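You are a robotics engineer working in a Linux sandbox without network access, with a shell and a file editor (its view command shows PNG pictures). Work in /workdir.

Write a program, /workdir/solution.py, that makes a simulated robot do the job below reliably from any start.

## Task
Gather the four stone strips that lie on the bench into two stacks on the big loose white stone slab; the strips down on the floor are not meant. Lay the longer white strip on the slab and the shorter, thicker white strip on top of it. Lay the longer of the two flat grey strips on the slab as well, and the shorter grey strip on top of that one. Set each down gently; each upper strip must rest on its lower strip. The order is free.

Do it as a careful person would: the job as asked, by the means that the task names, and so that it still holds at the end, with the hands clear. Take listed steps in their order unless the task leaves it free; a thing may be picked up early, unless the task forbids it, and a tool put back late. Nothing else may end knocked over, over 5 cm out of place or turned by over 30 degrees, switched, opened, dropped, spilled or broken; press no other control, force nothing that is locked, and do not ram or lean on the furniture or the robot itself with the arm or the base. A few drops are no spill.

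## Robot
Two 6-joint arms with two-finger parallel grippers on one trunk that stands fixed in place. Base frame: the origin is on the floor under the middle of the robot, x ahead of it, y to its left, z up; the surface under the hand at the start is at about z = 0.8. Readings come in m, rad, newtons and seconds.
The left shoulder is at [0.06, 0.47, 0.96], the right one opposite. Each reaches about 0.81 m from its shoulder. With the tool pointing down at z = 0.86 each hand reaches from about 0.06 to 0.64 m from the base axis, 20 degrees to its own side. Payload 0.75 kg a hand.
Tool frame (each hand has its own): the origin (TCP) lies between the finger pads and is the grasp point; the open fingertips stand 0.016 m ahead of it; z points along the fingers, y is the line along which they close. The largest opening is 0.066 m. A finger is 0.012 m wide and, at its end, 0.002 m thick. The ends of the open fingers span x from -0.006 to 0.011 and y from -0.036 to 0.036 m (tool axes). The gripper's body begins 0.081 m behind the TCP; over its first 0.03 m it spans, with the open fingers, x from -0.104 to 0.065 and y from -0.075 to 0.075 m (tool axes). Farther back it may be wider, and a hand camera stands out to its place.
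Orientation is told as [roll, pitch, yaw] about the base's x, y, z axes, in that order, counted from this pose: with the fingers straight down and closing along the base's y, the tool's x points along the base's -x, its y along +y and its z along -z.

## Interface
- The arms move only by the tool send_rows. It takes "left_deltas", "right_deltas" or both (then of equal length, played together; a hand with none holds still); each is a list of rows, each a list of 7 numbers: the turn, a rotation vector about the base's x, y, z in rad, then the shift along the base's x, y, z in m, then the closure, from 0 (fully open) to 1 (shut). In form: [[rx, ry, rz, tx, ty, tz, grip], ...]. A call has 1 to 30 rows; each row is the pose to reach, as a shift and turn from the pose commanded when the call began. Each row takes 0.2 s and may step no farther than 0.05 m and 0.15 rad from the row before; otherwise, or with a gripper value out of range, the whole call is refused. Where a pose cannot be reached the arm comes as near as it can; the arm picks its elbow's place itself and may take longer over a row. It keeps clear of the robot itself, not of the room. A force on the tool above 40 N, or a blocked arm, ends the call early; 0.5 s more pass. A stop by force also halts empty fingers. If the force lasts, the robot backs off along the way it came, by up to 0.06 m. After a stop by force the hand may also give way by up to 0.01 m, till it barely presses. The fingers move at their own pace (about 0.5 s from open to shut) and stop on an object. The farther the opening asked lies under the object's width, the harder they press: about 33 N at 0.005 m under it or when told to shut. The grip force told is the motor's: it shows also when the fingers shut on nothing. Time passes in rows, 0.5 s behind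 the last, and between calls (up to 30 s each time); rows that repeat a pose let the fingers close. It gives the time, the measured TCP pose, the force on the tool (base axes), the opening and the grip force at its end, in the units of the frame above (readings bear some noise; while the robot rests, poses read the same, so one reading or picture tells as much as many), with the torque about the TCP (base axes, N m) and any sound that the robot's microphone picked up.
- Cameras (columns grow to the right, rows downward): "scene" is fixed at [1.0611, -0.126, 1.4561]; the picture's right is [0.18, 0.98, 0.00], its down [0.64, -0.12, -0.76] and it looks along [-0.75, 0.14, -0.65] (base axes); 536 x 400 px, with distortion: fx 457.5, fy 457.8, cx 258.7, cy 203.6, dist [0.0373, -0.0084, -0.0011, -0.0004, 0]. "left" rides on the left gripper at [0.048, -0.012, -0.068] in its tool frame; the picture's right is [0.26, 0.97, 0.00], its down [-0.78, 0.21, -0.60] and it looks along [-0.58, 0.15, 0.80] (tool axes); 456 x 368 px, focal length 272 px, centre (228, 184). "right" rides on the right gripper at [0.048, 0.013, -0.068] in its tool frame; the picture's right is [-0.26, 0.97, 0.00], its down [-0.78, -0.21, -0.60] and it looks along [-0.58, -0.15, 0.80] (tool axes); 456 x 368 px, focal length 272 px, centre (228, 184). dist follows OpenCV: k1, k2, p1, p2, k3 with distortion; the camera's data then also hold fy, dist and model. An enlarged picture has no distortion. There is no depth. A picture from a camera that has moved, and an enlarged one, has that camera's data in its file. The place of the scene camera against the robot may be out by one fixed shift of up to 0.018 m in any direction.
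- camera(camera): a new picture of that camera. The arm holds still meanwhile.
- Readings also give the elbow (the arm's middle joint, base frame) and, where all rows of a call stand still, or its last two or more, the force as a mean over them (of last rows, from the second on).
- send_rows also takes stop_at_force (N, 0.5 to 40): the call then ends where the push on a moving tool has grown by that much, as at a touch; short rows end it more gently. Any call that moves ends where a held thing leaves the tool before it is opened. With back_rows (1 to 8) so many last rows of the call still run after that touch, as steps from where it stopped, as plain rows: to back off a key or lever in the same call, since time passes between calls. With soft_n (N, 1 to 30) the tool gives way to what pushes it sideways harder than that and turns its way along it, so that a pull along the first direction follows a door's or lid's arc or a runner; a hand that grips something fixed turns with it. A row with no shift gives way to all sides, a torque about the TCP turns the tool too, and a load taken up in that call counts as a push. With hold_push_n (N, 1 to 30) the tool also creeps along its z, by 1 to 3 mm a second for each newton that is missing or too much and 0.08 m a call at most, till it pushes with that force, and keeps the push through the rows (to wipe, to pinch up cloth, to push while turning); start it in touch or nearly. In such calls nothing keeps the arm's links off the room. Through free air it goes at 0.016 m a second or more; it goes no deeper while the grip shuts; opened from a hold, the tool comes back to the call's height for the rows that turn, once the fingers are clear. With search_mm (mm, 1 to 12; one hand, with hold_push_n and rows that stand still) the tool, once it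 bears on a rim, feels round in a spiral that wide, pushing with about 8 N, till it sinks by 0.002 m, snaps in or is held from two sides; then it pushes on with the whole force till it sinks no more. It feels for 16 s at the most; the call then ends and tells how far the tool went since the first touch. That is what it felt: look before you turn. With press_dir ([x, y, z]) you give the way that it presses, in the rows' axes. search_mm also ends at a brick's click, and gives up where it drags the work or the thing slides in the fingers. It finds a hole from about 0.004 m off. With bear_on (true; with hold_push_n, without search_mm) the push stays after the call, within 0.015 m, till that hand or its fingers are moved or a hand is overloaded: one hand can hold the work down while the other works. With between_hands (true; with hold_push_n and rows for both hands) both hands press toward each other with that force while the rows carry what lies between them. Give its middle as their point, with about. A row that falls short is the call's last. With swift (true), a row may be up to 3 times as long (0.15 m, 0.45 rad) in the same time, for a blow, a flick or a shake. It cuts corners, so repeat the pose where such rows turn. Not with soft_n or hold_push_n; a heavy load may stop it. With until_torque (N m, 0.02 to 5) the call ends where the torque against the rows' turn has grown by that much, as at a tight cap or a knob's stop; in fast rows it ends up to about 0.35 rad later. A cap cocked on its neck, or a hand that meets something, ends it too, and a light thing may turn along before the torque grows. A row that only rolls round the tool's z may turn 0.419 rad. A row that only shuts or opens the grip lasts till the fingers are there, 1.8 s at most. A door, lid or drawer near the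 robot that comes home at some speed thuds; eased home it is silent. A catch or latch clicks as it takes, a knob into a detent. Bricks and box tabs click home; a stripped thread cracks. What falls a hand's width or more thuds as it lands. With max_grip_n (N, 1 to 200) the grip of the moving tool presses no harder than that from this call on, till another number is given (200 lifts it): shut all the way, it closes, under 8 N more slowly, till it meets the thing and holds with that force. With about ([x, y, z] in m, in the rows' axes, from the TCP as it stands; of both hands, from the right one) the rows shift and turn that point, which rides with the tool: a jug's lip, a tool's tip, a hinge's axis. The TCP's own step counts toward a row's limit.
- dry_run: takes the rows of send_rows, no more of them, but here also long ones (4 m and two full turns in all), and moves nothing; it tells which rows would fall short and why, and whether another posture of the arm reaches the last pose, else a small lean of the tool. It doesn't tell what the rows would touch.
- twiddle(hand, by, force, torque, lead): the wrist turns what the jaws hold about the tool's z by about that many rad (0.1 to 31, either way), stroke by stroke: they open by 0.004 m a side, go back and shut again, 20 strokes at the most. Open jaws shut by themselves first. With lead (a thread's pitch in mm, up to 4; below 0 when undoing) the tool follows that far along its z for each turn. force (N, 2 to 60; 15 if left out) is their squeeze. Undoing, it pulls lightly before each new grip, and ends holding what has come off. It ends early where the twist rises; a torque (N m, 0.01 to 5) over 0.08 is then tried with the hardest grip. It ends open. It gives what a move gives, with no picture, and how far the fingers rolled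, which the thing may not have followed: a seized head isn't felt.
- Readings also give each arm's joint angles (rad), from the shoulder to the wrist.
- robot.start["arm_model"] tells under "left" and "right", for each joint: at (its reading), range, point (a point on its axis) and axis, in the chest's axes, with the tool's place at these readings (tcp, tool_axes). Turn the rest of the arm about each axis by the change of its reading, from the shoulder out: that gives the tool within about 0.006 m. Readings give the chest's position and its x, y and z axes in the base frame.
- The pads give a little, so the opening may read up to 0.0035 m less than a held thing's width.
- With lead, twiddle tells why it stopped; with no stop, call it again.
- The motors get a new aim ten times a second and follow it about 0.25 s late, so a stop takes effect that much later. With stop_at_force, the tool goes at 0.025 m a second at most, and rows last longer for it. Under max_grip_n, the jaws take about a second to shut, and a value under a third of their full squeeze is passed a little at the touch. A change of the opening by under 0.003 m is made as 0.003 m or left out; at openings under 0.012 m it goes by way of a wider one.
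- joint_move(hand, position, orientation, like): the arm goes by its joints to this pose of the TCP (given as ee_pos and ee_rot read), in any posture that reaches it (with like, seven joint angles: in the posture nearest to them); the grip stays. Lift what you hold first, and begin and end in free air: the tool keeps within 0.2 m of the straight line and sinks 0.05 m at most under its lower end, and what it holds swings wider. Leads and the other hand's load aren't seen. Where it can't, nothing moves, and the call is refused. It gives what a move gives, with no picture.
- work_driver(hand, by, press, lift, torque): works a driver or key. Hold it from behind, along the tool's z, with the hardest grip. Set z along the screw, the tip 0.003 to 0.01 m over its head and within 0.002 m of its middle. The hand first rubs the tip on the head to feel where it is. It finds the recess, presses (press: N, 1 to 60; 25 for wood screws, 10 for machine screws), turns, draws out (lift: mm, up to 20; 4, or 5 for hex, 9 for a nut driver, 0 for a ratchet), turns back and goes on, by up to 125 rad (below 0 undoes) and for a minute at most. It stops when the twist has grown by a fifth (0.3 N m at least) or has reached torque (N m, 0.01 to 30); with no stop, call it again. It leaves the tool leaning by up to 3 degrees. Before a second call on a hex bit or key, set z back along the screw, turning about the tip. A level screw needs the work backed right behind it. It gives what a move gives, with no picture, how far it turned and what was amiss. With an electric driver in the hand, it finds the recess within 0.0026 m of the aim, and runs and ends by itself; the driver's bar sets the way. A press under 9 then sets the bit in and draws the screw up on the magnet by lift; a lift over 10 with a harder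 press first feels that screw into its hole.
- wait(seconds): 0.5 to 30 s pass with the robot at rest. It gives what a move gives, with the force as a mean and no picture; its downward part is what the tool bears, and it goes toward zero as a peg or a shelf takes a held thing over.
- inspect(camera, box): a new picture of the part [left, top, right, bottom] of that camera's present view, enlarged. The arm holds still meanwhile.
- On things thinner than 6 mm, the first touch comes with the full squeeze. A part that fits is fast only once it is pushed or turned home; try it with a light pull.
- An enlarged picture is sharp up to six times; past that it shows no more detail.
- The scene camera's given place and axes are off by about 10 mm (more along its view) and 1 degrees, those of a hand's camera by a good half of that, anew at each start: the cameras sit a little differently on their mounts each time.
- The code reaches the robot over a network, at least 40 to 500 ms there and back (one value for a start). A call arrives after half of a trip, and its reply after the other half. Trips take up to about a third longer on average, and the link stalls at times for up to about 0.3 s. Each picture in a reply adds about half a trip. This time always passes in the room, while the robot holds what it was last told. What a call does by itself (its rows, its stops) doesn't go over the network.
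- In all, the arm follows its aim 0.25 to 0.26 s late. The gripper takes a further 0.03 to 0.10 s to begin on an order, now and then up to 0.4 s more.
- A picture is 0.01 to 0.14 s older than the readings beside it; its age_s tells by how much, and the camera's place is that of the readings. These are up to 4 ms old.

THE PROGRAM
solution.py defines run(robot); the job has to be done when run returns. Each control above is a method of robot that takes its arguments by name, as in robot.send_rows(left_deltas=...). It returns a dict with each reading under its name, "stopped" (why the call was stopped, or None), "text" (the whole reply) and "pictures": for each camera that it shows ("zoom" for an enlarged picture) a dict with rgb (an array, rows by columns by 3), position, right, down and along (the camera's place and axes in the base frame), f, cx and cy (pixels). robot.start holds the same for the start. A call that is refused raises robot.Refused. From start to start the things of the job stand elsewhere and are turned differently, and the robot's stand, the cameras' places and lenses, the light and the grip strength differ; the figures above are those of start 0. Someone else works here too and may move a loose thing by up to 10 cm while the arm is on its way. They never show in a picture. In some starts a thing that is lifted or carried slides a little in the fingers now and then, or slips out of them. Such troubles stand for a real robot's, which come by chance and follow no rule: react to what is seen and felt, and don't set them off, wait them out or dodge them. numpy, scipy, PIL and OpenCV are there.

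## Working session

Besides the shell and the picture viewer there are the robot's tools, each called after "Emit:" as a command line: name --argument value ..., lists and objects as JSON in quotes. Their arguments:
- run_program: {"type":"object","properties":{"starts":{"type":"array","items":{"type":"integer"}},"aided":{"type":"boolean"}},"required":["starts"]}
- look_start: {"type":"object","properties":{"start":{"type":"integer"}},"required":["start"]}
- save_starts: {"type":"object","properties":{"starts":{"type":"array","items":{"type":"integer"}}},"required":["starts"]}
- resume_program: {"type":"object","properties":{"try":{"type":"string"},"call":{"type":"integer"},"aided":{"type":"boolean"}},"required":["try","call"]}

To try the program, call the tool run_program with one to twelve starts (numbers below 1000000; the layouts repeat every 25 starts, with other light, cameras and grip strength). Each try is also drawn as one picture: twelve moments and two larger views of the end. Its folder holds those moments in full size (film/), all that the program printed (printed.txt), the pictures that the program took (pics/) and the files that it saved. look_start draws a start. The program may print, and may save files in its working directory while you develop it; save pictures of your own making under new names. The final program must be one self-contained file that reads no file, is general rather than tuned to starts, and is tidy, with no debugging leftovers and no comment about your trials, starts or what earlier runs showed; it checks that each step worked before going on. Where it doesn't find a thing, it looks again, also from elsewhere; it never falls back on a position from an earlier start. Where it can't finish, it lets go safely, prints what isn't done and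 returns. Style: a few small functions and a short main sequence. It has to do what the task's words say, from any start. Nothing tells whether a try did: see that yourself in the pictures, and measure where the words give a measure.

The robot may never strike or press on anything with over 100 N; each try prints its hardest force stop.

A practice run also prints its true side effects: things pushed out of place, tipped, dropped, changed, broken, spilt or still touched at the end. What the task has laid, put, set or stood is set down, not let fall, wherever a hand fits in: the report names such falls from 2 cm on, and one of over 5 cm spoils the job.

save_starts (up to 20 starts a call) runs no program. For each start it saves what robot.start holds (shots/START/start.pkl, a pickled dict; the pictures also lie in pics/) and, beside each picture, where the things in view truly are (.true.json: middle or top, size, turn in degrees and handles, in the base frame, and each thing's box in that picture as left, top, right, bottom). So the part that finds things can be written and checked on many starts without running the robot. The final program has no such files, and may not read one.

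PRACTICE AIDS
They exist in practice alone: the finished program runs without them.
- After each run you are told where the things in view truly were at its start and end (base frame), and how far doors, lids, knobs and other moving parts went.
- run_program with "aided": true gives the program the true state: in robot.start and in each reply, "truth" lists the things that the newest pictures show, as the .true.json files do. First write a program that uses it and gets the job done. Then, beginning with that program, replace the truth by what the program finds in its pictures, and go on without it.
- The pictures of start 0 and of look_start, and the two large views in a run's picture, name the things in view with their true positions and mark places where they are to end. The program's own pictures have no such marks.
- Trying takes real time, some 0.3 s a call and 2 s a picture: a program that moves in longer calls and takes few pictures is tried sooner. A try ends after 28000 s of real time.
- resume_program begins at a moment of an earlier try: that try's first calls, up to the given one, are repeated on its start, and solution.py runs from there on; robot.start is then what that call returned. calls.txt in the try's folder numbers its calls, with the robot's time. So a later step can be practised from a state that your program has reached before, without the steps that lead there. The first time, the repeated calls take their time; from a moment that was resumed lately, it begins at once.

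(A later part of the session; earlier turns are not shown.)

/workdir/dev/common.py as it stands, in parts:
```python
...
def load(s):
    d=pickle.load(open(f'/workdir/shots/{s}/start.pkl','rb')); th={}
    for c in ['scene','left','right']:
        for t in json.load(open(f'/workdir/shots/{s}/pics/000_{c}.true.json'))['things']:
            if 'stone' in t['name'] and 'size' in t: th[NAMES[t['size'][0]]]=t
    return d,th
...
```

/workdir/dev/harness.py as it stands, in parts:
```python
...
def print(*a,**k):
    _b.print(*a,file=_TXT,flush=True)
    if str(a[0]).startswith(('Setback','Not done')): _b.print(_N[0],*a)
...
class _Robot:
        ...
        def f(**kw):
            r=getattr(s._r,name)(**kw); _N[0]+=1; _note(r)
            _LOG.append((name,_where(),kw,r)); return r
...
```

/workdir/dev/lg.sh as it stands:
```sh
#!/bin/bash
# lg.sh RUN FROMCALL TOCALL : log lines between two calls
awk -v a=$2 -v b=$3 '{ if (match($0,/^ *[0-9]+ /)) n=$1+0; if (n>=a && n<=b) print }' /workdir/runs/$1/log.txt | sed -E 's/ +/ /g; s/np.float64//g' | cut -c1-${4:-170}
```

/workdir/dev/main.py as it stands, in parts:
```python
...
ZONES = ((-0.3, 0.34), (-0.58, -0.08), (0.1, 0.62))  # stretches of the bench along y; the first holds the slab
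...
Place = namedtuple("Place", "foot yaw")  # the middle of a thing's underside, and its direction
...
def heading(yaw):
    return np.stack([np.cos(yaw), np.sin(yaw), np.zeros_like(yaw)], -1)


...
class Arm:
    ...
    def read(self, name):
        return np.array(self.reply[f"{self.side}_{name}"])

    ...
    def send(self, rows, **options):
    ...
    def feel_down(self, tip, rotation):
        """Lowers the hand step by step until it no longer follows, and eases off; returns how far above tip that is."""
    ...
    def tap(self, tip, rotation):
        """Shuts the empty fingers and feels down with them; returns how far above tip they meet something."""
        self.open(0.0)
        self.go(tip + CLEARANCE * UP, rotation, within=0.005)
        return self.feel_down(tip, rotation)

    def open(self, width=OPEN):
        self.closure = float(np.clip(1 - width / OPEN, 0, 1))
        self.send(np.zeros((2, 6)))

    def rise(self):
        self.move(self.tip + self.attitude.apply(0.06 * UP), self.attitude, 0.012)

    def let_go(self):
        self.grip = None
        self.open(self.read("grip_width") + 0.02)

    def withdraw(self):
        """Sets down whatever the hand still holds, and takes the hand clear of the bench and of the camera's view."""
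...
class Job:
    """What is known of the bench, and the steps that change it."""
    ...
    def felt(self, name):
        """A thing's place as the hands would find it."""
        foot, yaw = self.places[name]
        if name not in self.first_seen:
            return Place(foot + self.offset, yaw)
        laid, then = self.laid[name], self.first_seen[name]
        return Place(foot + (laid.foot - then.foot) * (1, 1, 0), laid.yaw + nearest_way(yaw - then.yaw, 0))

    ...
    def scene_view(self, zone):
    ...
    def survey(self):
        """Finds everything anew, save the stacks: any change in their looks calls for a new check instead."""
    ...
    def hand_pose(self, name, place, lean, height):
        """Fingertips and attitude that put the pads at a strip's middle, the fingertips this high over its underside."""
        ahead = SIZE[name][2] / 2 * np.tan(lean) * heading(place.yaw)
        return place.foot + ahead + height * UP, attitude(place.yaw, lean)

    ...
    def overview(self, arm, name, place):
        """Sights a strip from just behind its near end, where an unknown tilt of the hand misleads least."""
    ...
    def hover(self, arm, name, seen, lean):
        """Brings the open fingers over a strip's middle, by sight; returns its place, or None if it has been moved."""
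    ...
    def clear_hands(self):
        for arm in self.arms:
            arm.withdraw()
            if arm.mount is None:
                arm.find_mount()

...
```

```bash
cd /workdir/dev; ./lg.sh 019_start161 218 275 | grep -v "CHANGE\|withdraw\|^ short g\|^ long g\|^ slab"
```

```text
218 left pick.feel_down tip [0.3022 0.4154 0.8099] yaw -72.6 err [ 3. -4. -6.] [-0.9 0.1 -1.6] F [1.2 1.1 7.5] w 0.0497 
219 left pick.feel_down tip [0.3024 0.4152 0.8047] yaw -72.0 err [5. 1. 3.] [-0.8 -0.1 -1.3] F [-6.1 -0.3 5.4] w 0.0497 
220 left pick.feel_down tip [0.3038 0.4158 0.8021] yaw -72.4 err [-0. -3. -2.] [0.6 0.5 0.4] F [-6.1 0.5 15.3] w 0.0502 
221 left pick.feel_down tip [0.3042 0.4158 0.802 ] yaw -72.5 err [ -4. -10. -3.] [1.1 0.6 2.9] F [-0.2 6.5 32.9] w 0.0504 
 TRUTH short white [0.298, 0.426, 0.815] -73.0 tilt 1 [0.8, 0.831]
 grip Grip(name='short white', lean=(0.2617993877991494), hang=(0.001975484624457513)) offset [0.042 0.0151 0. ] mount [-0.001 0.0011 0.0025]
 TRUTH short white [0.321, 0.43, 0.815] -73.0 tilt 0 [0.8, 0.83]
Setback: the short white strip slipped out of the fingers.
231 SURVEY {'slab': [0.44], 'long white': [0.4, 0.15, 0.26], 'short white': [0.19, 0.2, 0.48]} checked {'short grey'}
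 long white [ 0.3531 -0.014 0.815 ] 12.0 truth [0.391, 0.011, 0.825] -168.0 tilt 0
 short white [0.2805 0.4091 0.8 ] -73.0 truth [0.321, 0.43, 0.815] -73.0 tilt 0
=== PICK short white
232 left pick.overview.go tip [0.2823 0.5528 0.9145] yaw -72.8 err [-6. 18. 3.] [ 0.5 -4.8 -0.5] F [-9.6 -4.4 -1.8] w 0.0659 
 fit#83 pick.overview.locate ['short white'] [0.3212 0.4267 0.8 ] yaw -71.7 score 0.47/1.00 tilt [1.2 0.7] 0.2s
236 left pick.hover.go tip [0.3186 0.4242 0.8535] yaw -71.4 err [11. 11. 3.] [-3.8 1.3 -1.5] F [1.2 0.9 7.2] w 0.0499 
 fit#84 pick.hover.locate ['short white'] [0.3194 0.4223 0.8 ] yaw -72.6 score 0.27/0.63 tilt [2.2 0.5] 0.1s
240 left pick.feel_down tip [0.3187 0.4183 0.8414] yaw -72.4 err [-4. 11. 1.] [-1.9 -0.2 -1.8] F [0.8 0.8 7.7] w 0.0499 
241 left pick.feel_down tip [0.3196 0.4175 0.8293] yaw -72.3 err [-3. 10. 3.] [-1. -1. -2.1] F [1.7 1.8 7.4] w 0.0499 
242 left pick.feel_down tip [0.3195 0.4185 0.8165] yaw -72.6 err [2. 3. 0.] [-1.1 0.1 -2.8] F [1.9 2. 8.2] w 0.0499 
243 left pick.feel_down tip [0.3192 0.4186 0.8065] yaw -72.6 err [ 3. 8. -1.] [-1.4 0.1 -3.4] F [-0.5 1.1 6.2] w 0.0499 
244 left pick.feel_down tip [0.3185 0.4188 0.802 ] yaw -72.7 err [ 3. 10. -3.] [-2.1 0.3 -1.5] F [-3. 0.5 12.4] w 0.0499 
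245 left pick.feel_down tip [0.3195 0.4188 0.8019] yaw -72.9 err [-7. -0. -6.] [-1.1 0.3 2.9] F [-11. 6.8 37.3] w 0.0511 
 TRUTH short white [0.315, 0.427, 0.815] -74.0 tilt 0 [0.8, 0.83]
Setback: the fingers didn't shut on the short white strip.
254 SURVEY {'slab': [0.44], 'long white': [0.4, 0.15, 0.23], 'short white': [0.19, 0.19, 0.48]} checked {'short grey'}
 long white [ 0.3533 -0.0139 0.815 ] -168.0 truth [0.391, 0.011, 0.825] -168.0 tilt 0
 short white [0.2741 0.4069 0.8 ] -73.2 truth [0.315, 0.427, 0.815] -74.0 tilt 0
=== PICK short white
255 left pick.overview.go tip [0.2706 0.5553 0.91 ] yaw -73.3 err [-5. 18. -1.] [-3.8 -2.8 -5. ] F [-7.8 -3.7 -1.4] w 0.0661 
 fit#92 pick.overview.locate ['short white'] [0.3152 0.4241 0.8 ] yaw -72.1 score 0.46/1.00 tilt [1.1 0.8] 0.2s
259 left pick.hover.go tip [0.3123 0.4219 0.8523] yaw -71.3 err [ 4. 16. 9.] [-4.1 1.6 -2.7] F [0.3 1.6 7.2] w 0.05 
260 left pick.hover.go tip [0.3182 0.4184 0.8559] yaw -71.9 err [-4. -4. 4.] [ 1.8 -1.9 0.9] F [ 1.3 0.4 -9.6] w 0.05 
 fit#93 pick.hover.locate ['short white'] [0.3134 0.4192 0.8 ] yaw -73.4 score 0.26/0.61 tilt [1.7 0.7] 0.1s
264 left pick.feel_down tip [0.3115 0.4137 0.8436] yaw -73.4 err [-3. 10. -3.] [-3.1 -1.7 -2.7] F [0.7 1.5 7. ] w 0.05 
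265 left pick.feel_down tip [0.3114 0.4154 0.8305] yaw -73.3 err [ 0. 12. -1.] [-3.2 0. -3.1] F [1.6 0.2 8.4] w 0.05 
266 left pick.feel_down tip [0.3111 0.4152 0.818 ] yaw -73.2 err [ 3. 11. 0.] [-3.5 -0.2 -2.5] F [1.6 1.9 7.5] w 0.05 
267 left pick.feel_down tip [0.3106 0.415 0.8075] yaw -73.2 err [-3. 9. 0.] [-4. -0.4 -3.3] F [ 0.6 -0.1 6.1] w 0.05 
268 left pick.feel_down tip [0.3132 0.4156 0.8022] yaw -73.7 err [-3. 4. -6.] [-1.4 0.2 -2.3] F [-10.4 -1. 4.9] w 0.05 
269 left pick.feel_down tip [0.3143 0.416 0.802 ] yaw -73.2 err [-1. 4. 2.] [-0.3 0.6 2.8] F [-17.9 8.5 27. ] w 0.0511 
 grip Grip(name='short white', lean=(0.2617993877991494), hang=(0.0021645019490672546)) offset [0.0411 0.0171 0. ] mount [-0.001 0.0011 0.0025]
 TRUTH short white [0.314, 0.425, 0.856] -75.0 tilt 1 [0.839, 0.873]
272 left carry.go tip [0.3144 0.4153 0.8429] yaw -73.5 err [ 2. 6. -3.] [-0.2 -0. -1.3] F [ 1.7 -1.5 -16. ] w 0.0257 
 TRUTH short white [0.324, 0.382, 0.857] -74.0 tilt 1 [0.84, 0.874]
273 left carry.go tip [0.3245 0.3733 0.8436] yaw -73.1 err [5. 6. 4.] [ 0.2 2.7 -0.6] F [-11. 4.2 -2.6] w 0.0257 
 TRUTH short white [0.334, 0.334, 0.857] -74.0 tilt 1 [0.84, 0.874]
274 left carry.go tip [0.3348 0.3259 0.8433] yaw -73.2 err [9. 1. 5.] [ 0.8 -0. -0.9] F [-10.3 5.7 -1.7] w 0.0257 
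 TRUTH short white [0.343, 0.288, 0.857] -75.0 tilt 2 [0.839, 0.874]
275 left carry.go tip [0.3437 0.2804 0.8426] yaw -73.7 err [ 8. -5. -3.] [-0.1 -0.7 -1.6] F [-11. 7.4 -1.6] w 0.0257 
 TRUTH short white [0.35, 0.242, 0.855] -60.0 tilt 2 [0.836, 0.873]
```

```bash
cd /workdir/dev; cat > t22.py <<'E'
# vertical force at the end of feel_down, after easing off and after the next call
import pickle,glob,numpy as np,sys
out=[]
for d in sorted(glob.glob('../runs/0*')):
    if not int(d[8:11])>=int(sys.argv[1]) : continue
    try: L,F=pickle.load(open(d+'/log.pkl','rb'))
    except FileNotFoundError: continue
    for i,(n,w,kw,r) in enumerate(L):
        if n=='send_rows' and w.endswith('feel_down'):
            s='left' if 'left_deltas' in kw else 'right'; f=lambda j:L[j][3][s+'_contact_force'][2]; p=np.array(r[s+'_ee_pos'])
            out.append((w.split('.')[0],d[8:],i+1,round(float(np.hypot(p[0]-.06,abs(p[1])-.47)),2),f(i-2),f(i-1),round(kw[s+'_deltas'][0][5]*1e3),f(i),f(i+1),L[i+1][3]['stopped'] is not None))
for k in('pick','touch_down','check'):
    A=[o for o in out if o[0]==k]; print(k,len(A),'touch',np.percentile([a[5] for a in A],(10,50,90,100)),'eased',np.percentile([a[7] for a in A],(10,50,90,100)),'next',np.percentile([a[8] for a in A],(10,50,90,100)))
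    for a in sorted(A,key=lambda a:-max(a[5],a[8]))[:7]: print('   ',*a)
E
python t22.py 9
(cat main.py harness.py; cat <<'E'
def _run(robot):
    J=Job(robot); J.clear_hands(); J.search=lambda n:None; J.survey(); arm=J.arms[0]; name='short white'
    J.arm_for={name:arm}; J.offset=np.array([.022,-.003,0])
    J.places[name]=Place(np.array([.436,.214,.8]),.07)
    _,seen=J.overview(arm,name,J.felt(name)); lean=0.
    J.change=lambda n:0
    place=J.hover(arm,name,seen,lean); print(arm.feel_down(*J.hand_pose(name,place,lean,0.)))
    arm.open(0.); w=float(arm.read('grip_width')); print('width',w)
    arm.let_go(); centre=arm.tip; rot=arm.attitude; arm.rise()
    away=heading(place.yaw+np.pi/2)
    tip=np.append(centre[:2],.8+.026)+(w/2-.005)*away
    print('tap',arm.tap(tip,rot))
    for k in range(1,7):
        arm.send(np.outer([.5,1],np.r_[0,0,0,.008*away+(0,0,-.008 if k==1 else -.003)]),stop_at_force=40)
    arm.rise(); arm.withdraw(); J.scene_view(ZONES[0])
E
cat resume.py) > ../solution.py; sed -i 's/,stop_at_force=40)/); print(k,arm.tip,arm.read("contact_force"))/' ../solution.py
```

```text
pick 239 touch [13.28 17.2  23.62 37.3 ] eased [ 2.9  6.9 11.2 22.3] next [-0.04  5.5  10.4  15.7 ]
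    pick 019_start161 246 0.26 12.4 37.3 5 16.7 -0.3 True
    pick 019_start161 222 0.25 15.3 32.9 5 6.3 10.4 False
    pick 009_start4 190 0.33 19.5 31.9 5 22.3 15.7 False
    pick 019_start151 166 0.24 19.5 31.8 5 10.9 6.9 False
    pick 010_start11 197 0.25 13.3 30.6 5 6.1 7.4 False
    pick 009_start7 176 0.29 20.1 30.2 5 17.5 9.3 False
    pick 011_start29 303 0.46 15.1 27.8 12 9.8 6.8 False
touch_down 113 touch [12.54 14.3  16.58 22.9 ] eased [-0.08  3.1   6.78  8.9 ] next [-1.28  1.4   5.16 10.  ]
    touch_down 019_start151 41 0.55 18.1 22.9 9 7.3 1.5 False
    touch_down 019_start153 86 0.54 13.3 18.6 11 5.3 6.4 False
    touch_down 019_start161 76 0.47 3.8 18.1 7 5.8 0.4 False
    touch_down 009_start5 147 0.51 11.3 18.0 12 -0.1 1.1 False
    touch_down 009_start7 153 0.44 10.0 17.4 8 0.1 -1.4 False
    touch_down 011_start25 82 0.56 8.5 17.3 7 6.0 3.9 False
    touch_down 019_start154 83 0.49 10.2 17.2 7 7.8 3.7 False
check 57 touch [13.56 17.1  20.62 23.4 ] eased [ 3.16  5.8  10.62 15.  ] next [-9.54 -8.6  -7.18 -3.3 ]
    check 019_start155 203 0.51 20.0 23.4 11 7.8 -8.0 False
    check 019_start156 233 0.53 18.8 22.8 8 11.9 -7.8 False
    check 010_start14 204 0.57 14.4 21.5 11 6.9 -9.3 False
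    check 019_start155 105 0.53 12.8 21.2 11 4.4 -8.6 False
    check 009_start8 237 0.52 16.9 20.8 8 7.5 -9.8 False
    check 019_start152 495 0.52 16.5 20.8 8 8.8 -9.3 False
    check 010_start18 315 0.5 13.5 20.5 11 2.0 -7.6 False
```

Emit:
resume_program --try "019_start158" --call 187 --aided true

```text
start 158: the program ran to its end; ended at 374 s after 51 calls; force stops 0; side effects: strip tipped; picture: runs/020_start158/film.png
truly, at the start (base frame, m): stone strip middle [0.492, 0.25, 0.81], turned 174.0 degrees; white stone slab middle [0.421, 0.04, 0.807], turned 7.0 degrees; stone strip middle [0.531, 0.345, 0.815], turned -14.0 degrees; broken stone strip middle [0.489, -0.192, 0.806], turned 9.0 degrees; broken stone strip middle [0.391, -0.343, 0.806], turned -41.0 degrees; spanner middle [0.715, 0.15, 0.804], turned 94.0 degrees
truly, at the end (base frame, m): 
truly, parts that move: bench scale tare button slides from 0 (shut) to 2 (open) mm: -0 at the start, -0 to -0 on the way, -0 at the end
```

```bash
cd /workdir; cat dev/main.py
```

```text
"""Gathers the four stone strips into two stacks on the slab.

The scene camera finds the things by fitting their outlines to its picture. A hand's own camera then
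measures each strip against the fingertips, and strips are taken up and set down by touch.
"""
from collections import Counter, namedtuple
from copy import deepcopy
from functools import lru_cache
from itertools import product

import cv2
import numpy as np
from scipy.spatial.transform import Rotation as Rot

BENCH = 0.8
SLAB = "slab"
RESTS_ON = {"long grey": SLAB, "short grey": "long grey", "long white": SLAB, "short white": "long white"}
UPPERS = {name for name, below in RESTS_ON.items() if below != SLAB}
SIZE = {  # length, width, height
    SLAB: (0.315, 0.254, 0.015),
    "long grey": (0.301, 0.034, 0.012),
    "short grey": (0.201, 0.020, 0.012),
    "long white": (0.297, 0.034, 0.020),
    "short white": (0.239, 0.026, 0.030),
}
SLAB_OUTLINE = np.array([(0.156, 0.127), (-0.116, 0.127), (-0.158, -0.125), (0.024, -0.127), (0.158, -0.033)])
COLOUR = {  # a top face's colour less a View's white, and its spread
    "white": ((0.03, 0.07, -0.13), (0.26, 0.2, 0.35)),
    "grey": ((-0.45, 0.07, 0.05), (0.28, 0.05, 0.12)),
}
ZONES = ((-0.3, 0.34), (-0.58, -0.08), (0.1, 0.62))  # stretches of the bench along y; the first holds the slab
NEAR, FAR = 0.22, 0.7  # the free part of the bench along x

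UP = np.array([0.0, 0.0, 1.0])
FINGERS_DOWN = np.diag([-1.0, 1.0, -1.0])
TIP = np.array([0.003, 0.0, 0.016])  # between the fingertips, in the tool frame
OPEN = 0.066
JOINTS = [0, 1, 3, 4, 5, 6]
PLAY = np.array([3.5, 19, 9.5, 2, 5.5, 4]) * 1e-3  # how far friction makes each joint trail its command
LEANS = np.radians(np.arange(0, 36, 5))
CLEARANCE = 0.03
FAINT, CLEAR = 0.17, 0.3  # scores of sightings
SLIGHT, MARKED = 0.12, 0.33  # changes in a thing's looks; a shadow makes less than a marked one
TRIES = 12

Place = namedtuple("Place", "foot yaw")  # the middle of a thing's underside, and its direction
Sighting = namedtuple("Sighting", "place score share tilt hull")
Grip = namedtuple("Grip", "name lean hang")  # hang: the fingertips' reading above the strip's underside


class Setback(Exception):
    """A step didn't work out: the hand lets go and the bench is looked at anew."""


# Geometry

def heading(yaw):
    return np.stack([np.cos(yaw), np.sin(yaw), np.zeros_like(yaw)], -1)


def turn(yaw):
    return Rot.from_rotvec(np.multiply.outer(yaw, UP)).as_matrix()


def attitude(yaw, lean=0.0):
    return Rot.from_euler("xyz", [0, -lean, yaw])


def nearest_way(yaw, wanted):
    """Of a strip's two directions, the one nearer to the wanted one."""
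    return wanted + (yaw - wanted + np.pi / 2) % np.pi - np.pi / 2


def difference(a, b):
    """How far strip place a lies from b: along it, across it and in direction."""
    return np.abs([*((a.foot - b.foot) @ turn(b.yaw))[:2], nearest_way(a.yaw - b.yaw, 0)])


def atop(name, place):
    return Place(place.foot + SIZE[name][2] * UP, place.yaw)


def outline(name):
    return SLAB_OUTLINE if name == SLAB else np.array([(1, 1), (-1, 1), (-1, -1), (1, -1)]) * SIZE[name][:2] / 2


def corners(name):
    return np.vstack([np.insert(outline(name), 2, z, 1) for z in (0, SIZE[name][2])])


def spine(name, foot, yaw):
    return foot[..., None, :] + np.linspace(-0.5, 0.5, 13)[:, None] * SIZE[name][0] * heading(yaw)[..., None, :]


def distance(a, b):
    """The least distance between two spines."""
    return np.linalg.norm(a[..., :, None, :] - b[..., None, :, :], axis=-1).min((-2, -1))


def inset(points, name, place):
    """How far points lie inside a thing's outline; below zero outside it."""
    edge = np.roll(outline(name), -1, 0) - outline(name)
    inward = edge[:, ::-1] * (-1, 1) / np.linalg.norm(edge, axis=1)[:, None]
    return (((points - place.foot) @ turn(place.yaw))[..., :2] @ inward.T - (outline(name) * inward).sum(1)).min(-1)


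def box(low, high):
    return np.stack(np.meshgrid(*zip(low, high)), -1).reshape(-1, 3)


def envelope(name, margin):
    """The corners of a box round a strip."""
    half = np.divide(SIZE[name], 2)
    return box(-half - margin, half + margin) + half * UP


def finger_outlines(opening, length=1.0):
    """The fingers' silhouettes as their hand's camera sees them, in the tool frame."""
    tip = np.array([(0.0074, 0.001, 0.016), (-0.0007, 0.0, 0.016)]) + (0, opening / 2, 0)
    root = tip + length * np.array([(0.0079, 0.0071, -0.03), (-0.0058, 0.0, -0.03)])
    return np.array([root[0], *tip, root[1]]) * np.array([[(1, -1, 1)], [(1, 1, 1)]])


def scatter(count, low, high):
    return np.random.default_rng(0).uniform(low, high, (count, len(low)))


def climb(rate, seeds, stride, rounds=12):
    """Improves the best seeds by ever smaller random steps; returns those that are left, best first, and its rate."""
    rng = np.random.default_rng(0)
    rates = np.concatenate([rate(part) for part in np.array_split(seeds, len(seeds) // 1000 + 1)])
    for size in np.geomspace(1, 0.2, rounds):
        best = np.argsort(-rates)[:int(60 * size ** 1.5)]
        seeds, rates = seeds[best], rates[best]
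        shape = (len(seeds), 600 // len(seeds))
        tries = seeds[:, None] + stride(seeds, size * rng.random((*shape, 1)) * rng.normal(size=(*shape, seeds.shape[1])))
        tried = rate(tries.reshape(-1, seeds.shape[1])).reshape(shape)
        for i in np.flatnonzero(tried.max(1) > rates):
            seeds[i], rates[i] = tries[i, tried[i].argmax()], tried[i].max()
    return seeds[np.argsort(-rates)], rates.max()


# Seeing

class View:
    """A picture as log brightness, two colour ratios and a channel that marks what isn't hidden.

    The camera's pose is only roughly known, so things may seem raised and tilted by about the slack.
    For a hand's camera that error turns about the fingertips."""

    def __init__(self, picture, tip=None, slack=(0.012, 0.02, 0.02), tilt=(0.0, 0.0), shift=0.0):
        lens = np.array([[picture["f"], 0, picture["cx"]], [0, picture["f"], picture["cy"]], [0, 0, 1]])
        self.matrix = lens @ [picture["right"], picture["down"], picture["along"]]
        self.eye = np.array(picture["position"]) + shift
        self.tip, self.slack, self.tilt = tip, slack, tilt
        self.zone = self.white = None
        r, g, b = cv2.split(np.log(cv2.GaussianBlur(picture["rgb"].astype(np.float32), (0, 0), 0.8) + 10))
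        self.image = cv2.merge([(r + g + b) / 3, 3 * (r - g), 3 * (b - g), np.ones_like(g)])

    def project(self, points):
        u = (points - self.eye) @ self.matrix.T
        return u[..., :2] / np.maximum(u[..., 2:], 0.002)

    def at_level(self, point, level):
        """Where the line of sight through a point meets that level."""
        return self.eye + (point - self.eye) * (level - self.eye[2]) / (point[2] - self.eye[2])

    def median(self):
        return np.median(self.image[self.image[..., 3] > 0, :3], 0)

    def hide(self, points, margin=3):
        mask = np.zeros(self.image.shape[:2], np.uint8)
        cv2.fillConvexPoly(mask, cv2.convexHull(np.int32(self.project(points).round())), 1)
        self.image[cv2.dilate(mask, np.ones((2 * margin + 1, 2 * margin + 1))) > 0] = 0

    def sample(self, rotation, origin, points):
        """The picture at the points of a body, for each of many poses of that body."""
        maps = np.float32(self.matrix @ np.concatenate([rotation, (origin - self.eye)[..., None]], -1))
        u = maps.reshape(-1, 4) @ np.float32(np.insert(points.reshape(-1, 3), 3, 1, 1)).T
        depth = np.maximum(u[2::3], 0.002)
        values = cv2.remap(self.image, u[0::3] / depth, u[1::3] / depth, cv2.INTER_LINEAR)
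        return values.reshape(len(maps), *points.shape[:-1], 4)


@lru_cache(None)
def probes(name, gap):
    """Points just inside and outside a thing's top and bottom edges, indexed [side, sample, level, stretch]."""
    points, normals, weights = [], [], []
    for a, b in zip(outline(name), np.roll(outline(name), -1, 0)):
        length = np.linalg.norm(b - a)
        normal = np.array([b[1] - a[1], a[0] - b[0]]) / length
        count = 1 if length < 0.05 else round(length / (0.02 + 4 * gap))
        chipped = 0.001 if count > 1 and name != SLAB else 0.0
        for share in np.linspace(0, 1, 4 * count + 2)[1:-1].reshape(count, 4):
            edge = a + np.outer(share, b - a) - chipped * normal
            points.append([[np.insert(edge + side * normal, 2, z, 1) for side in (-gap, gap)] for z in (SIZE[name][2], 0)])
            normals.append([*normal, 0])
            weights.append(max(length, 0.08) / count)
    return np.transpose(points, (2, 3, 1, 0, 4)), np.array(normals), np.array(weights) / sum(weights)


def edge_colours(view, name, rotation, origin, gap):
    """For many poses and each stretch of a thing's edges: the colour inside, the step across and the share in view."""
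    sides = view.sample(rotation, origin, probes(name, gap)[0])
    seen = np.float32(sides[..., 3].sum(1) > 1.999)
    inside, outside = np.einsum("nk...,nsk...c->scn...", seen, sides)[:, :3] / np.maximum(seen.sum(1), 1)
    return inside, inside - outside, seen.mean(1)


def edge_match(view, name, rotation, origin, gap, shade):
    """For many poses: how well a thing's edges show (0.5 clearly, below 0 not at all), and the share in view.

    A top that is darker than what lies beside it, and darker than shade, is taken for a shadow."""
    points, normals, weights = probes(name, gap)
    inside, step, seen = edge_colours(view, name, rotation, origin, gap)
    edge = np.sqrt(step[0] ** 2 + step[1] ** 2 + step[2] ** 2)
    edge /= edge + 0.1
    edge[:, 0] *= np.where((step[0, :, 0] + 2.5 * step[1, :, 0] < 0) & (inside[0, :, 0] < shade), 0.3, 1)
    eye = np.einsum("nji,nj->ni", rotation, view.eye - origin)
    facing = (eye @ normals.T - (points[:, :, 0].mean((0, 1)) * normals).sum(1)) / eye[:, 2:]
    bottom = 0.5 * np.clip(facing * SIZE[name][2] / 0.006, 0, 1)
    counts = np.stack([1 - bottom, bottom], 1) * seen * weights
    return (counts * (edge - 0.35)).sum((1, 2)), counts.sum((1, 2))


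def edge_change(earlier, later, name, place):
    """The share of a thing's edges along which two views from one spot differ, as far as these are in both."""
    pose = turn(place.yaw)[None], place.foot[None]
    (_, a, seen_a), (_, b, seen_b) = (edge_colours(view, name, *pose, 0.004) for view in (earlier, later))
    sizes = np.linalg.norm([a - b, a, b], axis=1)
    weights = (seen_a + seen_b == 2) * probes(name, 0.004)[2]
    return weights[sizes[0] > 0.5 * (sizes[1] + sizes[2] + 0.15)].sum() / (weights.sum() + 0.17)


def colour_mismatch(view, name, rotation, origin):
    """For many poses: the share of a strip's top that has the wrong colour."""
    if view.white is None or name == SLAB:
        return 0.0
    points = np.linspace(-0.45, 0.45, 24).reshape(6, 4, 1) * (SIZE[name][0], 0, 0) + SIZE[name][2] * UP
    top = view.sample(rotation, origin, points).mean(2)
    colour, spread = COLOUR[name.split()[1]]
    off = np.linalg.norm((top[..., :3] - view.white - colour) / spread, axis=2)
    return np.where(top[..., 3] > 0.999, np.clip(off - 1, 0, 1), 0.15).mean(1)


def locate(view, name, level, seeds, gaps, lighter=False, known=None):
    """Fits a thing that lies at this level, from seeds of x, y and yaw.

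    lighter: it is lighter than what it lies on. known: a place that is to hold lengthwise."""
    def poses(x):
        tilt = Rot.from_rotvec(np.insert(x[:, 4:], 2, 0, 1)).as_matrix()
        foot = np.insert(x[:, :2], 2, level, 1)
        plane = (foot if view.tip is None else (*view.tip[:2], level)) + x[:, 3:4] * UP - view.eye
        depth = (plane * tilt[..., 2]).sum(1) / ((foot - view.eye) * tilt[..., 2]).sum(1)
        origin = view.eye + (foot - view.eye) * depth[:, None]
        if view.tip is not None:
            foot[:, :2] = (view.tip + np.einsum("nji,nj->ni", tilt, origin - view.tip))[:, :2]
        return tilt @ turn(x[:, 2]), origin, foot

    def rate(x):
        rotation, origin, foot = poses(x)
        doubt = (((x[:, 3:] - (0, *view.tilt)) / view.slack) ** 2).sum(1)
        if known:
            doubt += ((foot - known.foot) @ heading(known.yaw) / 0.005) ** 2
        match, _ = edge_match(view, name, rotation, origin, gap, shade)
        return match - 0.5 * colour_mismatch(view, name, rotation, origin) - 0.004 * doubt

    def stride(x, step):
        step = step * (0.012, 0.005, 0.04, *view.slack) * np.sqrt(gap / 0.007)
        step[..., :2] = np.einsum("nij,nkj->nki", turn(x[:, 2])[:, :2, :2], step[..., :2])
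        return step

    shade = view.median()[0] if lighter else 0.0
    x = np.c_[seeds, np.tile((0, *view.tilt), (len(seeds), 1))]
    for gap in gaps:
        x, score = climb(rate, x, stride)
    rotation, origin, foot = poses(x[:1])
    _, share = edge_match(view, name, rotation, origin, gap, shade)
    return Sighting(Place(foot[0], x[0, 2]), score, share[0], x[0, 4:], corners(name) @ rotation[0].T + origin[0])


def anywhere(zone):
    return scatter(40000, (NEAR, zone[0], -np.pi), (FAR, zone[1], np.pi))


def around(place, along, across, yaw, count=4000):
    seeds = scatter(count, (-along, -across, -yaw), (along, across, yaw))
    return seeds @ turn(place.yaw).T + (*place.foot[:2], place.yaw)


# Moving

class Arm:
    """One arm, moved by its fingertips, with the play of its soft joints made up for."""

    def __init__(self, robot, side):
        self.robot, self.side, self.reply = robot, side, robot.start
        self.model = robot.start["arm_model"][side]
        self.shoulder = np.add(robot.start["chest position"], self.model["point"][1])
        self.outward = np.sign(self.shoulder[1])
        self.play, self.closure, self.grip, self.mount = np.zeros(6), 0.0, None, None

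    def read(self, name):
        return np.array(self.reply[f"{self.side}_{name}"])

    @property
    def attitude(self):
        return Rot.from_euler("xyz", self.read("ee_rot"))

    @property
    def tip(self):
        return self.from_tool(TIP)

    def from_tool(self, points):
        return points @ (self.attitude.as_matrix() @ FINGERS_DOWN).T + self.read("ee_pos")

    def bearing(self, point):
        return np.arctan2(point[1] - self.shoulder[1], point[0] - self.shoulder[0])

    def strain(self, tip, yaw, lean):
        """How far the wrist would lie outside the arm's easy reach."""
        wrist = tip + 0.216 * (np.cos(lean) * UP - np.sin(lean) * heading(yaw)) - self.shoulder
        return np.maximum(np.linalg.norm(wrist, axis=-1) - 0.565, 0) + np.maximum(0.18 - np.linalg.norm(wrist[..., :2], axis=-1), 0)

    def easiest(self, *places):
        """The least effort with which the hand reaches all these places at one lean, and that lean."""
        return min((lean + 100 * sum(self.strain(foot + 0.04 * UP, yaw, lean) for foot, yaw in places), lean) for lean in LEANS)

    def jacobian(self, joints):
        rotation, shift, axes, points = np.eye(3), np.zeros(3), [], []
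        for j, angle in zip(JOINTS, joints):
< truncated lines 333-556 >
...w: around(expected, 0.03, 0.03, 0.1), expected.foot[2], (0.007, 0.003))
            if seen.score < FAINT:
                return False
        self.places[name] = Place(view.at_level(seen.place.foot, BENCH), seen.place.yaw)
        if name != SLAB:
            raised = view.at_level(seen.place.foot, self.top(SLAB))
            if inset(raised, SLAB, self.places[SLAB]) > 0:
                self.places[name] = Place(raised, seen.place.yaw)
            for view in views:
                view.hide(seen.hull, 0)
        return True

    def search(self, names):
        """Looks for things from above, with the hands' cameras, all along the bench."""
        views = []
        for arm in self.arms:
            for y in arm.outward * np.arange(0.05, 0.6, 0.1):
                arm.go(np.array([NEAR, y, 1.05]), attitude(0.0))
                view = arm.look()
                view.zone, view.eye, view.tip = (y - 0.12, y + 0.12), view.eye - self.offset, view.tip - self.offset
                view.white = view.median() + (0.57, 0, 0)
                views.append(view)
            arm.withdraw()
        self.hide(views, self.places.keys() - {SLAB, *names})
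        for name in names:
            if self.find(views, name):
                self.misses[name] = 0

    def in_doubt(self, upper):
        """Whether an upper strip that left the hand may lie on its lower one or just beside it."""
        lower = RESTS_ON[upper]
        if upper not in self.lifted or upper in self.laid or not self.done(lower):
            return False
        return (upper not in self.places or self.misses[upper] > 1
                or distance(spine(upper, *self.places[upper]), spine(lower, *self.places[lower])) < 0.06)

    def look_closer(self, upper):
        """Looks along the lower strip from above; if the upper one isn't beside it, it is taken to be on it."""
        lower, arm = RESTS_ON[upper], self.arm_for[upper]
        view, seen = self.overview(arm, lower, self.felt(lower))
        arm.withdraw()
        if (difference(seen.place, self.laid[lower]) > (0.02, 0.008, 0.1)).any():
            self.laid[lower] = seen.place
        self.first_seen[lower] = self.places[lower]
        self.offset = seen.place.foot - self.places[lower].foot
        view.hide(seen.hull, 0)
        beside = locate(view, upper, self.top(SLAB), around(seen.place, 0.12, 0.12, 1.2, 60000), (0.007, 0.003))
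        if beside.score > FAINT:
            self.places[upper] = Place(beside.place.foot - self.offset, beside.place.yaw)
        else:
            self.note_laid(upper, atop(lower, self.laid[lower]))

    def find_strips(self, expected):
        if self.brightness is None:
            foot, yaw = self.places[SLAB]
            top = self.views[0].sample(turn(yaw)[None], foot[None], scatter(400, (-0.11, -0.09, 0.015), (0.11, 0.11, 0.015)))[0]
            self.brightness = np.median(top[:, 0])
        views = deepcopy(self.views)
        for view in views:
            view.white = np.r_[self.brightness, view.median()[1:]]
        self.hide(views, self.places.keys() - {SLAB})
        for name in ("long white", "short white", "long grey", "short grey"):
            if name not in self.places:
                self.find(views, name, expected.get(name))
        missing = [name for name in RESTS_ON if name not in self.places or self.misses[name] > 1]
        if missing:
            self.search(missing)
        for name in self.laid.keys() & self.places.keys():
            self.first_seen.setdefault(name, self.places[name])
        for upper in filter(self.in_doubt, sorted(UPPERS)):
            self.look_closer(upper)

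    def survey(self):
        """Finds everything anew, save the stacks: any change in their looks calls for a new check instead."""
        earlier, self.views = self.views, [self.scene_view(zone) for zone in ZONES]
        expected = {name: place for name, place in self.places.items() if not self.misses[name]}
        self.places = {name: self.places[name] for upper in UPPERS & self.laid.keys() for name in (upper, RESTS_ON[upper])}
        self.checked = {name for name in self.checked if edge_change(earlier[0], self.views[0], name, self.places[name]) < SLIGHT}
        if not self.find(self.views[:1], SLAB, expected.get(SLAB)):
            self.search([SLAB])
        if SLAB in self.places:
            self.find_strips(expected)

    def change(self, name):
        """How much a thing has changed since the last survey, as far as the scene camera sees it past the arms."""
        earlier = min(self.views, key=lambda view: abs(np.mean(view.zone) - self.places[name].foot[1]))
        return edge_change(earlier, self.scene_view(earlier.zone), name, self.places[name])

    def lighter(self, name):
        return "white" in name or self.places[name].foot[2] == BENCH

    def choose_seat(self, name, leans):
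        """A place on the slab for a lower strip, in easy reach, that leaves room for the other stack."""
        other = next(lower for lower, below in RESTS_ON.items() if below == SLAB and lower != name)
        slab, level = self.felt(SLAB), self.top(SLAB)
        taken = other in self.places and self.places[other].foot[2] > BENCH

        def cost(strip, arm, x, leans):
            foot, yaw = np.insert(x[:, :2], 2, level, 1), x[:, 2]
            line = spine(strip, foot, yaw)
            depth = inset(line, SLAB, slab)
            effort = np.min([50 * arm.strain(foot + 0.04 * UP, yaw, lean) + lean ** 2 for lean in leans], 0)
            return line, (effort + 10 * np.clip(0.03 - depth, 0, None).mean(1) + 30 * np.clip(0.06 - depth[:, 6], 0, None)
                          + 30 * np.clip(NEAR - line[:, 0, 0], 0, None) + np.linalg.norm(foot - arm.shoulder, axis=1))

        def rate(x):
            arm = self.arm_for[name]
            line, total = cost(name, arm, x[:, :3], leans)
            if taken:
                other_line = spine(other, *self.felt(other))[None]
            else:
                other_line, more = cost(other, next(a for a in self.arms if a is not arm), x[:, 3:], LEANS)
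                total = total + more + (x[:, 2] - x[:, 5]) ** 2
            return -total - 30 * np.clip(0.085 - distance(line, other_line), 0, None)

        seeds = scatter(8000, (-0.1, -0.1, -1.1) * 2, (0.1, 0.1, 1.1) * 2) + (*slab.foot[:2], 0) * 2
        seat = climb(rate, seeds, lambda x, step: step * (0.02, 0.02, 0.15, 0.02, 0.02, 0.15), 30)[0][0]
        return Place(np.append(seat[:2], level), seat[2])

    def goal(self, name, leans=LEANS):
        """An upper strip goes where the hand let the lower one go, turned the same way, so that the arm's errors cancel."""
        return atop(RESTS_ON[name], self.felt(RESTS_ON[name])) if name in UPPERS else self.choose_seat(name, leans)

    def hand_pose(self, name, place, lean, height):
        """Fingertips and attitude that put the pads at a strip's middle, the fingertips this high over its underside."""
        ahead = SIZE[name][2] / 2 * np.tan(lean) * heading(place.yaw)
        return place.foot + ahead + height * UP, attitude(place.yaw, lean)

    def way_round(self, arm, name):
        """A strip's place, with that of its two directions which is easier to take it by and to turn to its goal."""
        (foot, yaw), goal = self.felt(name), self.goal(name)
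        ways = [Place(foot, nearest_way(yaw, wanted)) for wanted in (goal.yaw, arm.bearing(foot))]
        return min(ways, key=lambda place: arm.easiest(place, goal)[0] + 0.3 * abs(goal.yaw - place.yaw))

    def overview(self, arm, name, place):
        """Sights a strip from just behind its near end, where an unknown tilt of the hand misleads least."""
        def tip(lean):
            return place.foot - SIZE[name][0] / 2 * heading(place.yaw) + attitude(place.yaw, lean).apply((-0.02, 0, 0.115))

        lean = min(np.radians(np.arange(-20, 26, 5)), key=lambda a: 100 * arm.strain(tip(a), place.yaw, a) + abs(a))
        arm.go(tip(lean), attitude(place.yaw, lean))
        view = arm.look()
        seen = locate(view, name, place.foot[2], around(place, 0.06, 0.065, 0.15, 28000), (0.007, 0.003), self.lighter(name))
        self.misses[name] = 0 if seen.score > FAINT else self.misses[name] + 1
        if self.misses[name]:
            raise Setback(f"the {name} strip isn't where it was seen")
        return view, seen

    def hover(self, arm, name, seen, lean):
        """Brings the open fingers over a strip's middle, by sight; returns its place, or None if it has been moved."""
        place = seen.place
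        arm.open(SIZE[name][1] + 0.024)
        for _ in range(4):
            arm.go(*self.hand_pose(name, place, lean, SIZE[name][2] + 0.025), within=0.005)
            view = arm.look((0.005, 0.04, 0.03), seen.tilt)
            close = locate(view, name, place.foot[2], around(place, 0, 0.018, 0.15), (0.005, 0.002), self.lighter(name), seen.place)
            if close.score < 0.1 * close.share or self.change(name) > SLIGHT:
                return None
            _, across, skew = difference(close.place, place)
            place = close.place
            if across < 0.004 and skew < 0.04:
                break
        return place

    def drag_free(self, arm, name, place, lean):
        """If a strip lies close beside something, draws it away from that with a fingertip on its top."""
        foot, yaw = self.places[name]
        sides = np.outer((1, -1), heading(yaw + np.pi / 2))
        beside = [thing for thing in self.places if thing != name and self.top(thing) > foot[2] + 0.005]
        gaps = -np.max([inset(foot + SIZE[name][1] / 2 * sides, thing, self.places[thing]) for thing in beside] + [(-1, -1)], 0)
        if gaps.min() < 0.025:
            away = sides[gaps.argmax()]
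            tip, rotation = self.hand_pose(name, place, lean, SIZE[name][2])
            arm.rise()
            if abs(arm.tap(tip - 0.002 * away, rotation)) < 0.008:
                arm.send(np.outer(np.r_[[0] * 8, np.linspace(0, 0.04, 12)], np.r_[0, 0, 0, away]), hold_push_n=10, press_dir=[0, 0, -1])
            arm.rise()

    def pick(self, arm, name):
        """Takes a strip by its middle; returns where it lay."""
        _, seen = self.overview(arm, name, self.way_round(arm, name))
        old_offset, self.offset = self.offset, seen.place.foot - self.places[name].foot
        _, lean = arm.easiest(seen.place, self.goal(name))
        place = self.hover(arm, name, seen, lean)
        if not place:
            self.offset = old_offset
            raise Setback(f"the {name} strip has been moved")
        hang = arm.feel_down(*self.hand_pose(name, place, lean, 0.0))
        if hang > SIZE[name][2] - 0.006:
            self.drag_free(arm, name, place, lean)
            raise Setback(f"a finger landed on something beside the {name} strip")
        arm.open(0.0)
        if abs(arm.read("grip_width") - SIZE[name][1]) > 0.006:
            raise Setback(f"the fingers didn't shut on the {name} strip")
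        arm.grip = Grip(name, lean, max(hang, 0.0))
        self.lifted.add(name)
        self.hide(self.views, [name])
        self.forget(name)
        return place

    def carry(self, arm, start, end):
        """Carries the held strip just clear of all that lies beneath it, and turns it only once it is under way."""
        name, lean, hang = arm.grip
        count = int(max(np.linalg.norm(end.foot - start.foot) / 0.05, abs(end.yaw - start.yaw) / 0.25)) + 1
        shares = np.linspace(0, 1, count + 1)
        feet = start.foot + np.outer(shares, end.foot - start.foot)
        yaws = start.yaw + np.clip(1.5 * shares - 0.5, 0, 1) * (end.yaw - start.yaw)
        for k, (foot, yaw) in enumerate(zip(feet, yaws)):
            swept = spine(name, feet, yaws)[max(k - 1, 0):k + 2]
            beneath = [self.top(thing) for thing in self.places if inset(swept, thing, self.felt(thing)).max() > -0.04]
            level = max([BENCH + 0.012, *beneath]) + CLEARANCE
            arm.go(*self.hand_pose(name, Place(np.append(foot[:2], level), yaw), lean, hang), 0.015, within=0.008)

    def touch_down(self, arm, goal):
        """Lowers the held strip until it rests, again if it is off to one side; false if it doesn't rest at the goal's level."""
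        name, lean, hang = arm.grip
        tip, rotation = self.hand_pose(name, goal, lean, hang)
        for _ in range(3):
            arm.go(tip + CLEARANCE * UP, rotation, 0.01, within=0.008)
            if not -hang - 0.006 < arm.feel_down(tip, rotation) < 0.012:
                return False
            if name not in UPPERS or difference(Place(arm.tip, goal.yaw), Place(tip, goal.yaw))[1] < 0.003:
                break
        self.note_laid(name, Place(goal.foot + (arm.tip - tip) * (1, 1, 0), goal.yaw))
        return True

    def lay(self, name):
        """Lays a strip on what it is to rest on; takes it back if that is no longer there."""
        arm, below = self.arm_for[name], RESTS_ON[name]
        origin = self.pick(arm, name)
        goal = self.goal(name, [arm.grip.lean])
        self.carry(arm, origin, goal)
        if (self.alarms[name] < 2 and self.change(below) > MARKED) or not self.touch_down(arm, goal):
            self.alarms[name] += 1
            self.carry(arm, goal, origin)
            raise Setback(f"the place for the {name} strip has changed")
        arm.let_go()

    def check(self, upper):
        """Feels with shut fingers whether an upper strip's top is as high as on its lower one."""
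        arm, place = self.arm_for[upper], self.laid[upper]
        tip, rotation = self.hand_pose(upper, place, arm.easiest(place)[1], SIZE[upper][2])
        arm.go(tip + 0.08 * UP, rotation)
        gap = arm.tap(tip, rotation)
        arm.rise()
        if not -0.005 < gap < 0.009:
            self.forget(upper)
            raise Setback(f"the {upper} strip isn't on the {RESTS_ON[upper]} strip")
        self.checked.add(upper)

    def advance(self, name):
        self.tries[name] += 1
        if name not in UPPERS:
            self.assign_arm(name)
        if name in UPPERS and name in self.laid:
            self.check(name)
        else:
            self.lay(name)

    def clear_hands(self):
        for arm in self.arms:
            arm.withdraw()
            if arm.mount is None:
                arm.find_mount()

    def next_strip(self):
        return next((name for name, below in RESTS_ON.items()
                     if name in self.places and self.done(below) and not self.done(name) and self.tries[name] < TRIES), None)


def run(robot):
    job = Job(robot)
    for _ in range(5 * TRIES):
        try:
            job.clear_hands()
            job.survey()
            if not job.next_strip():
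                break
            job.advance(job.next_strip())
        except Setback as setback:
            print(f"Setback: {setback}.")
    for name, below in RESTS_ON.items():
        if not job.done(name):
            print(f"Not done: the {name} strip doesn't rest on the {below}{'' if below == SLAB else ' strip'}.")
```

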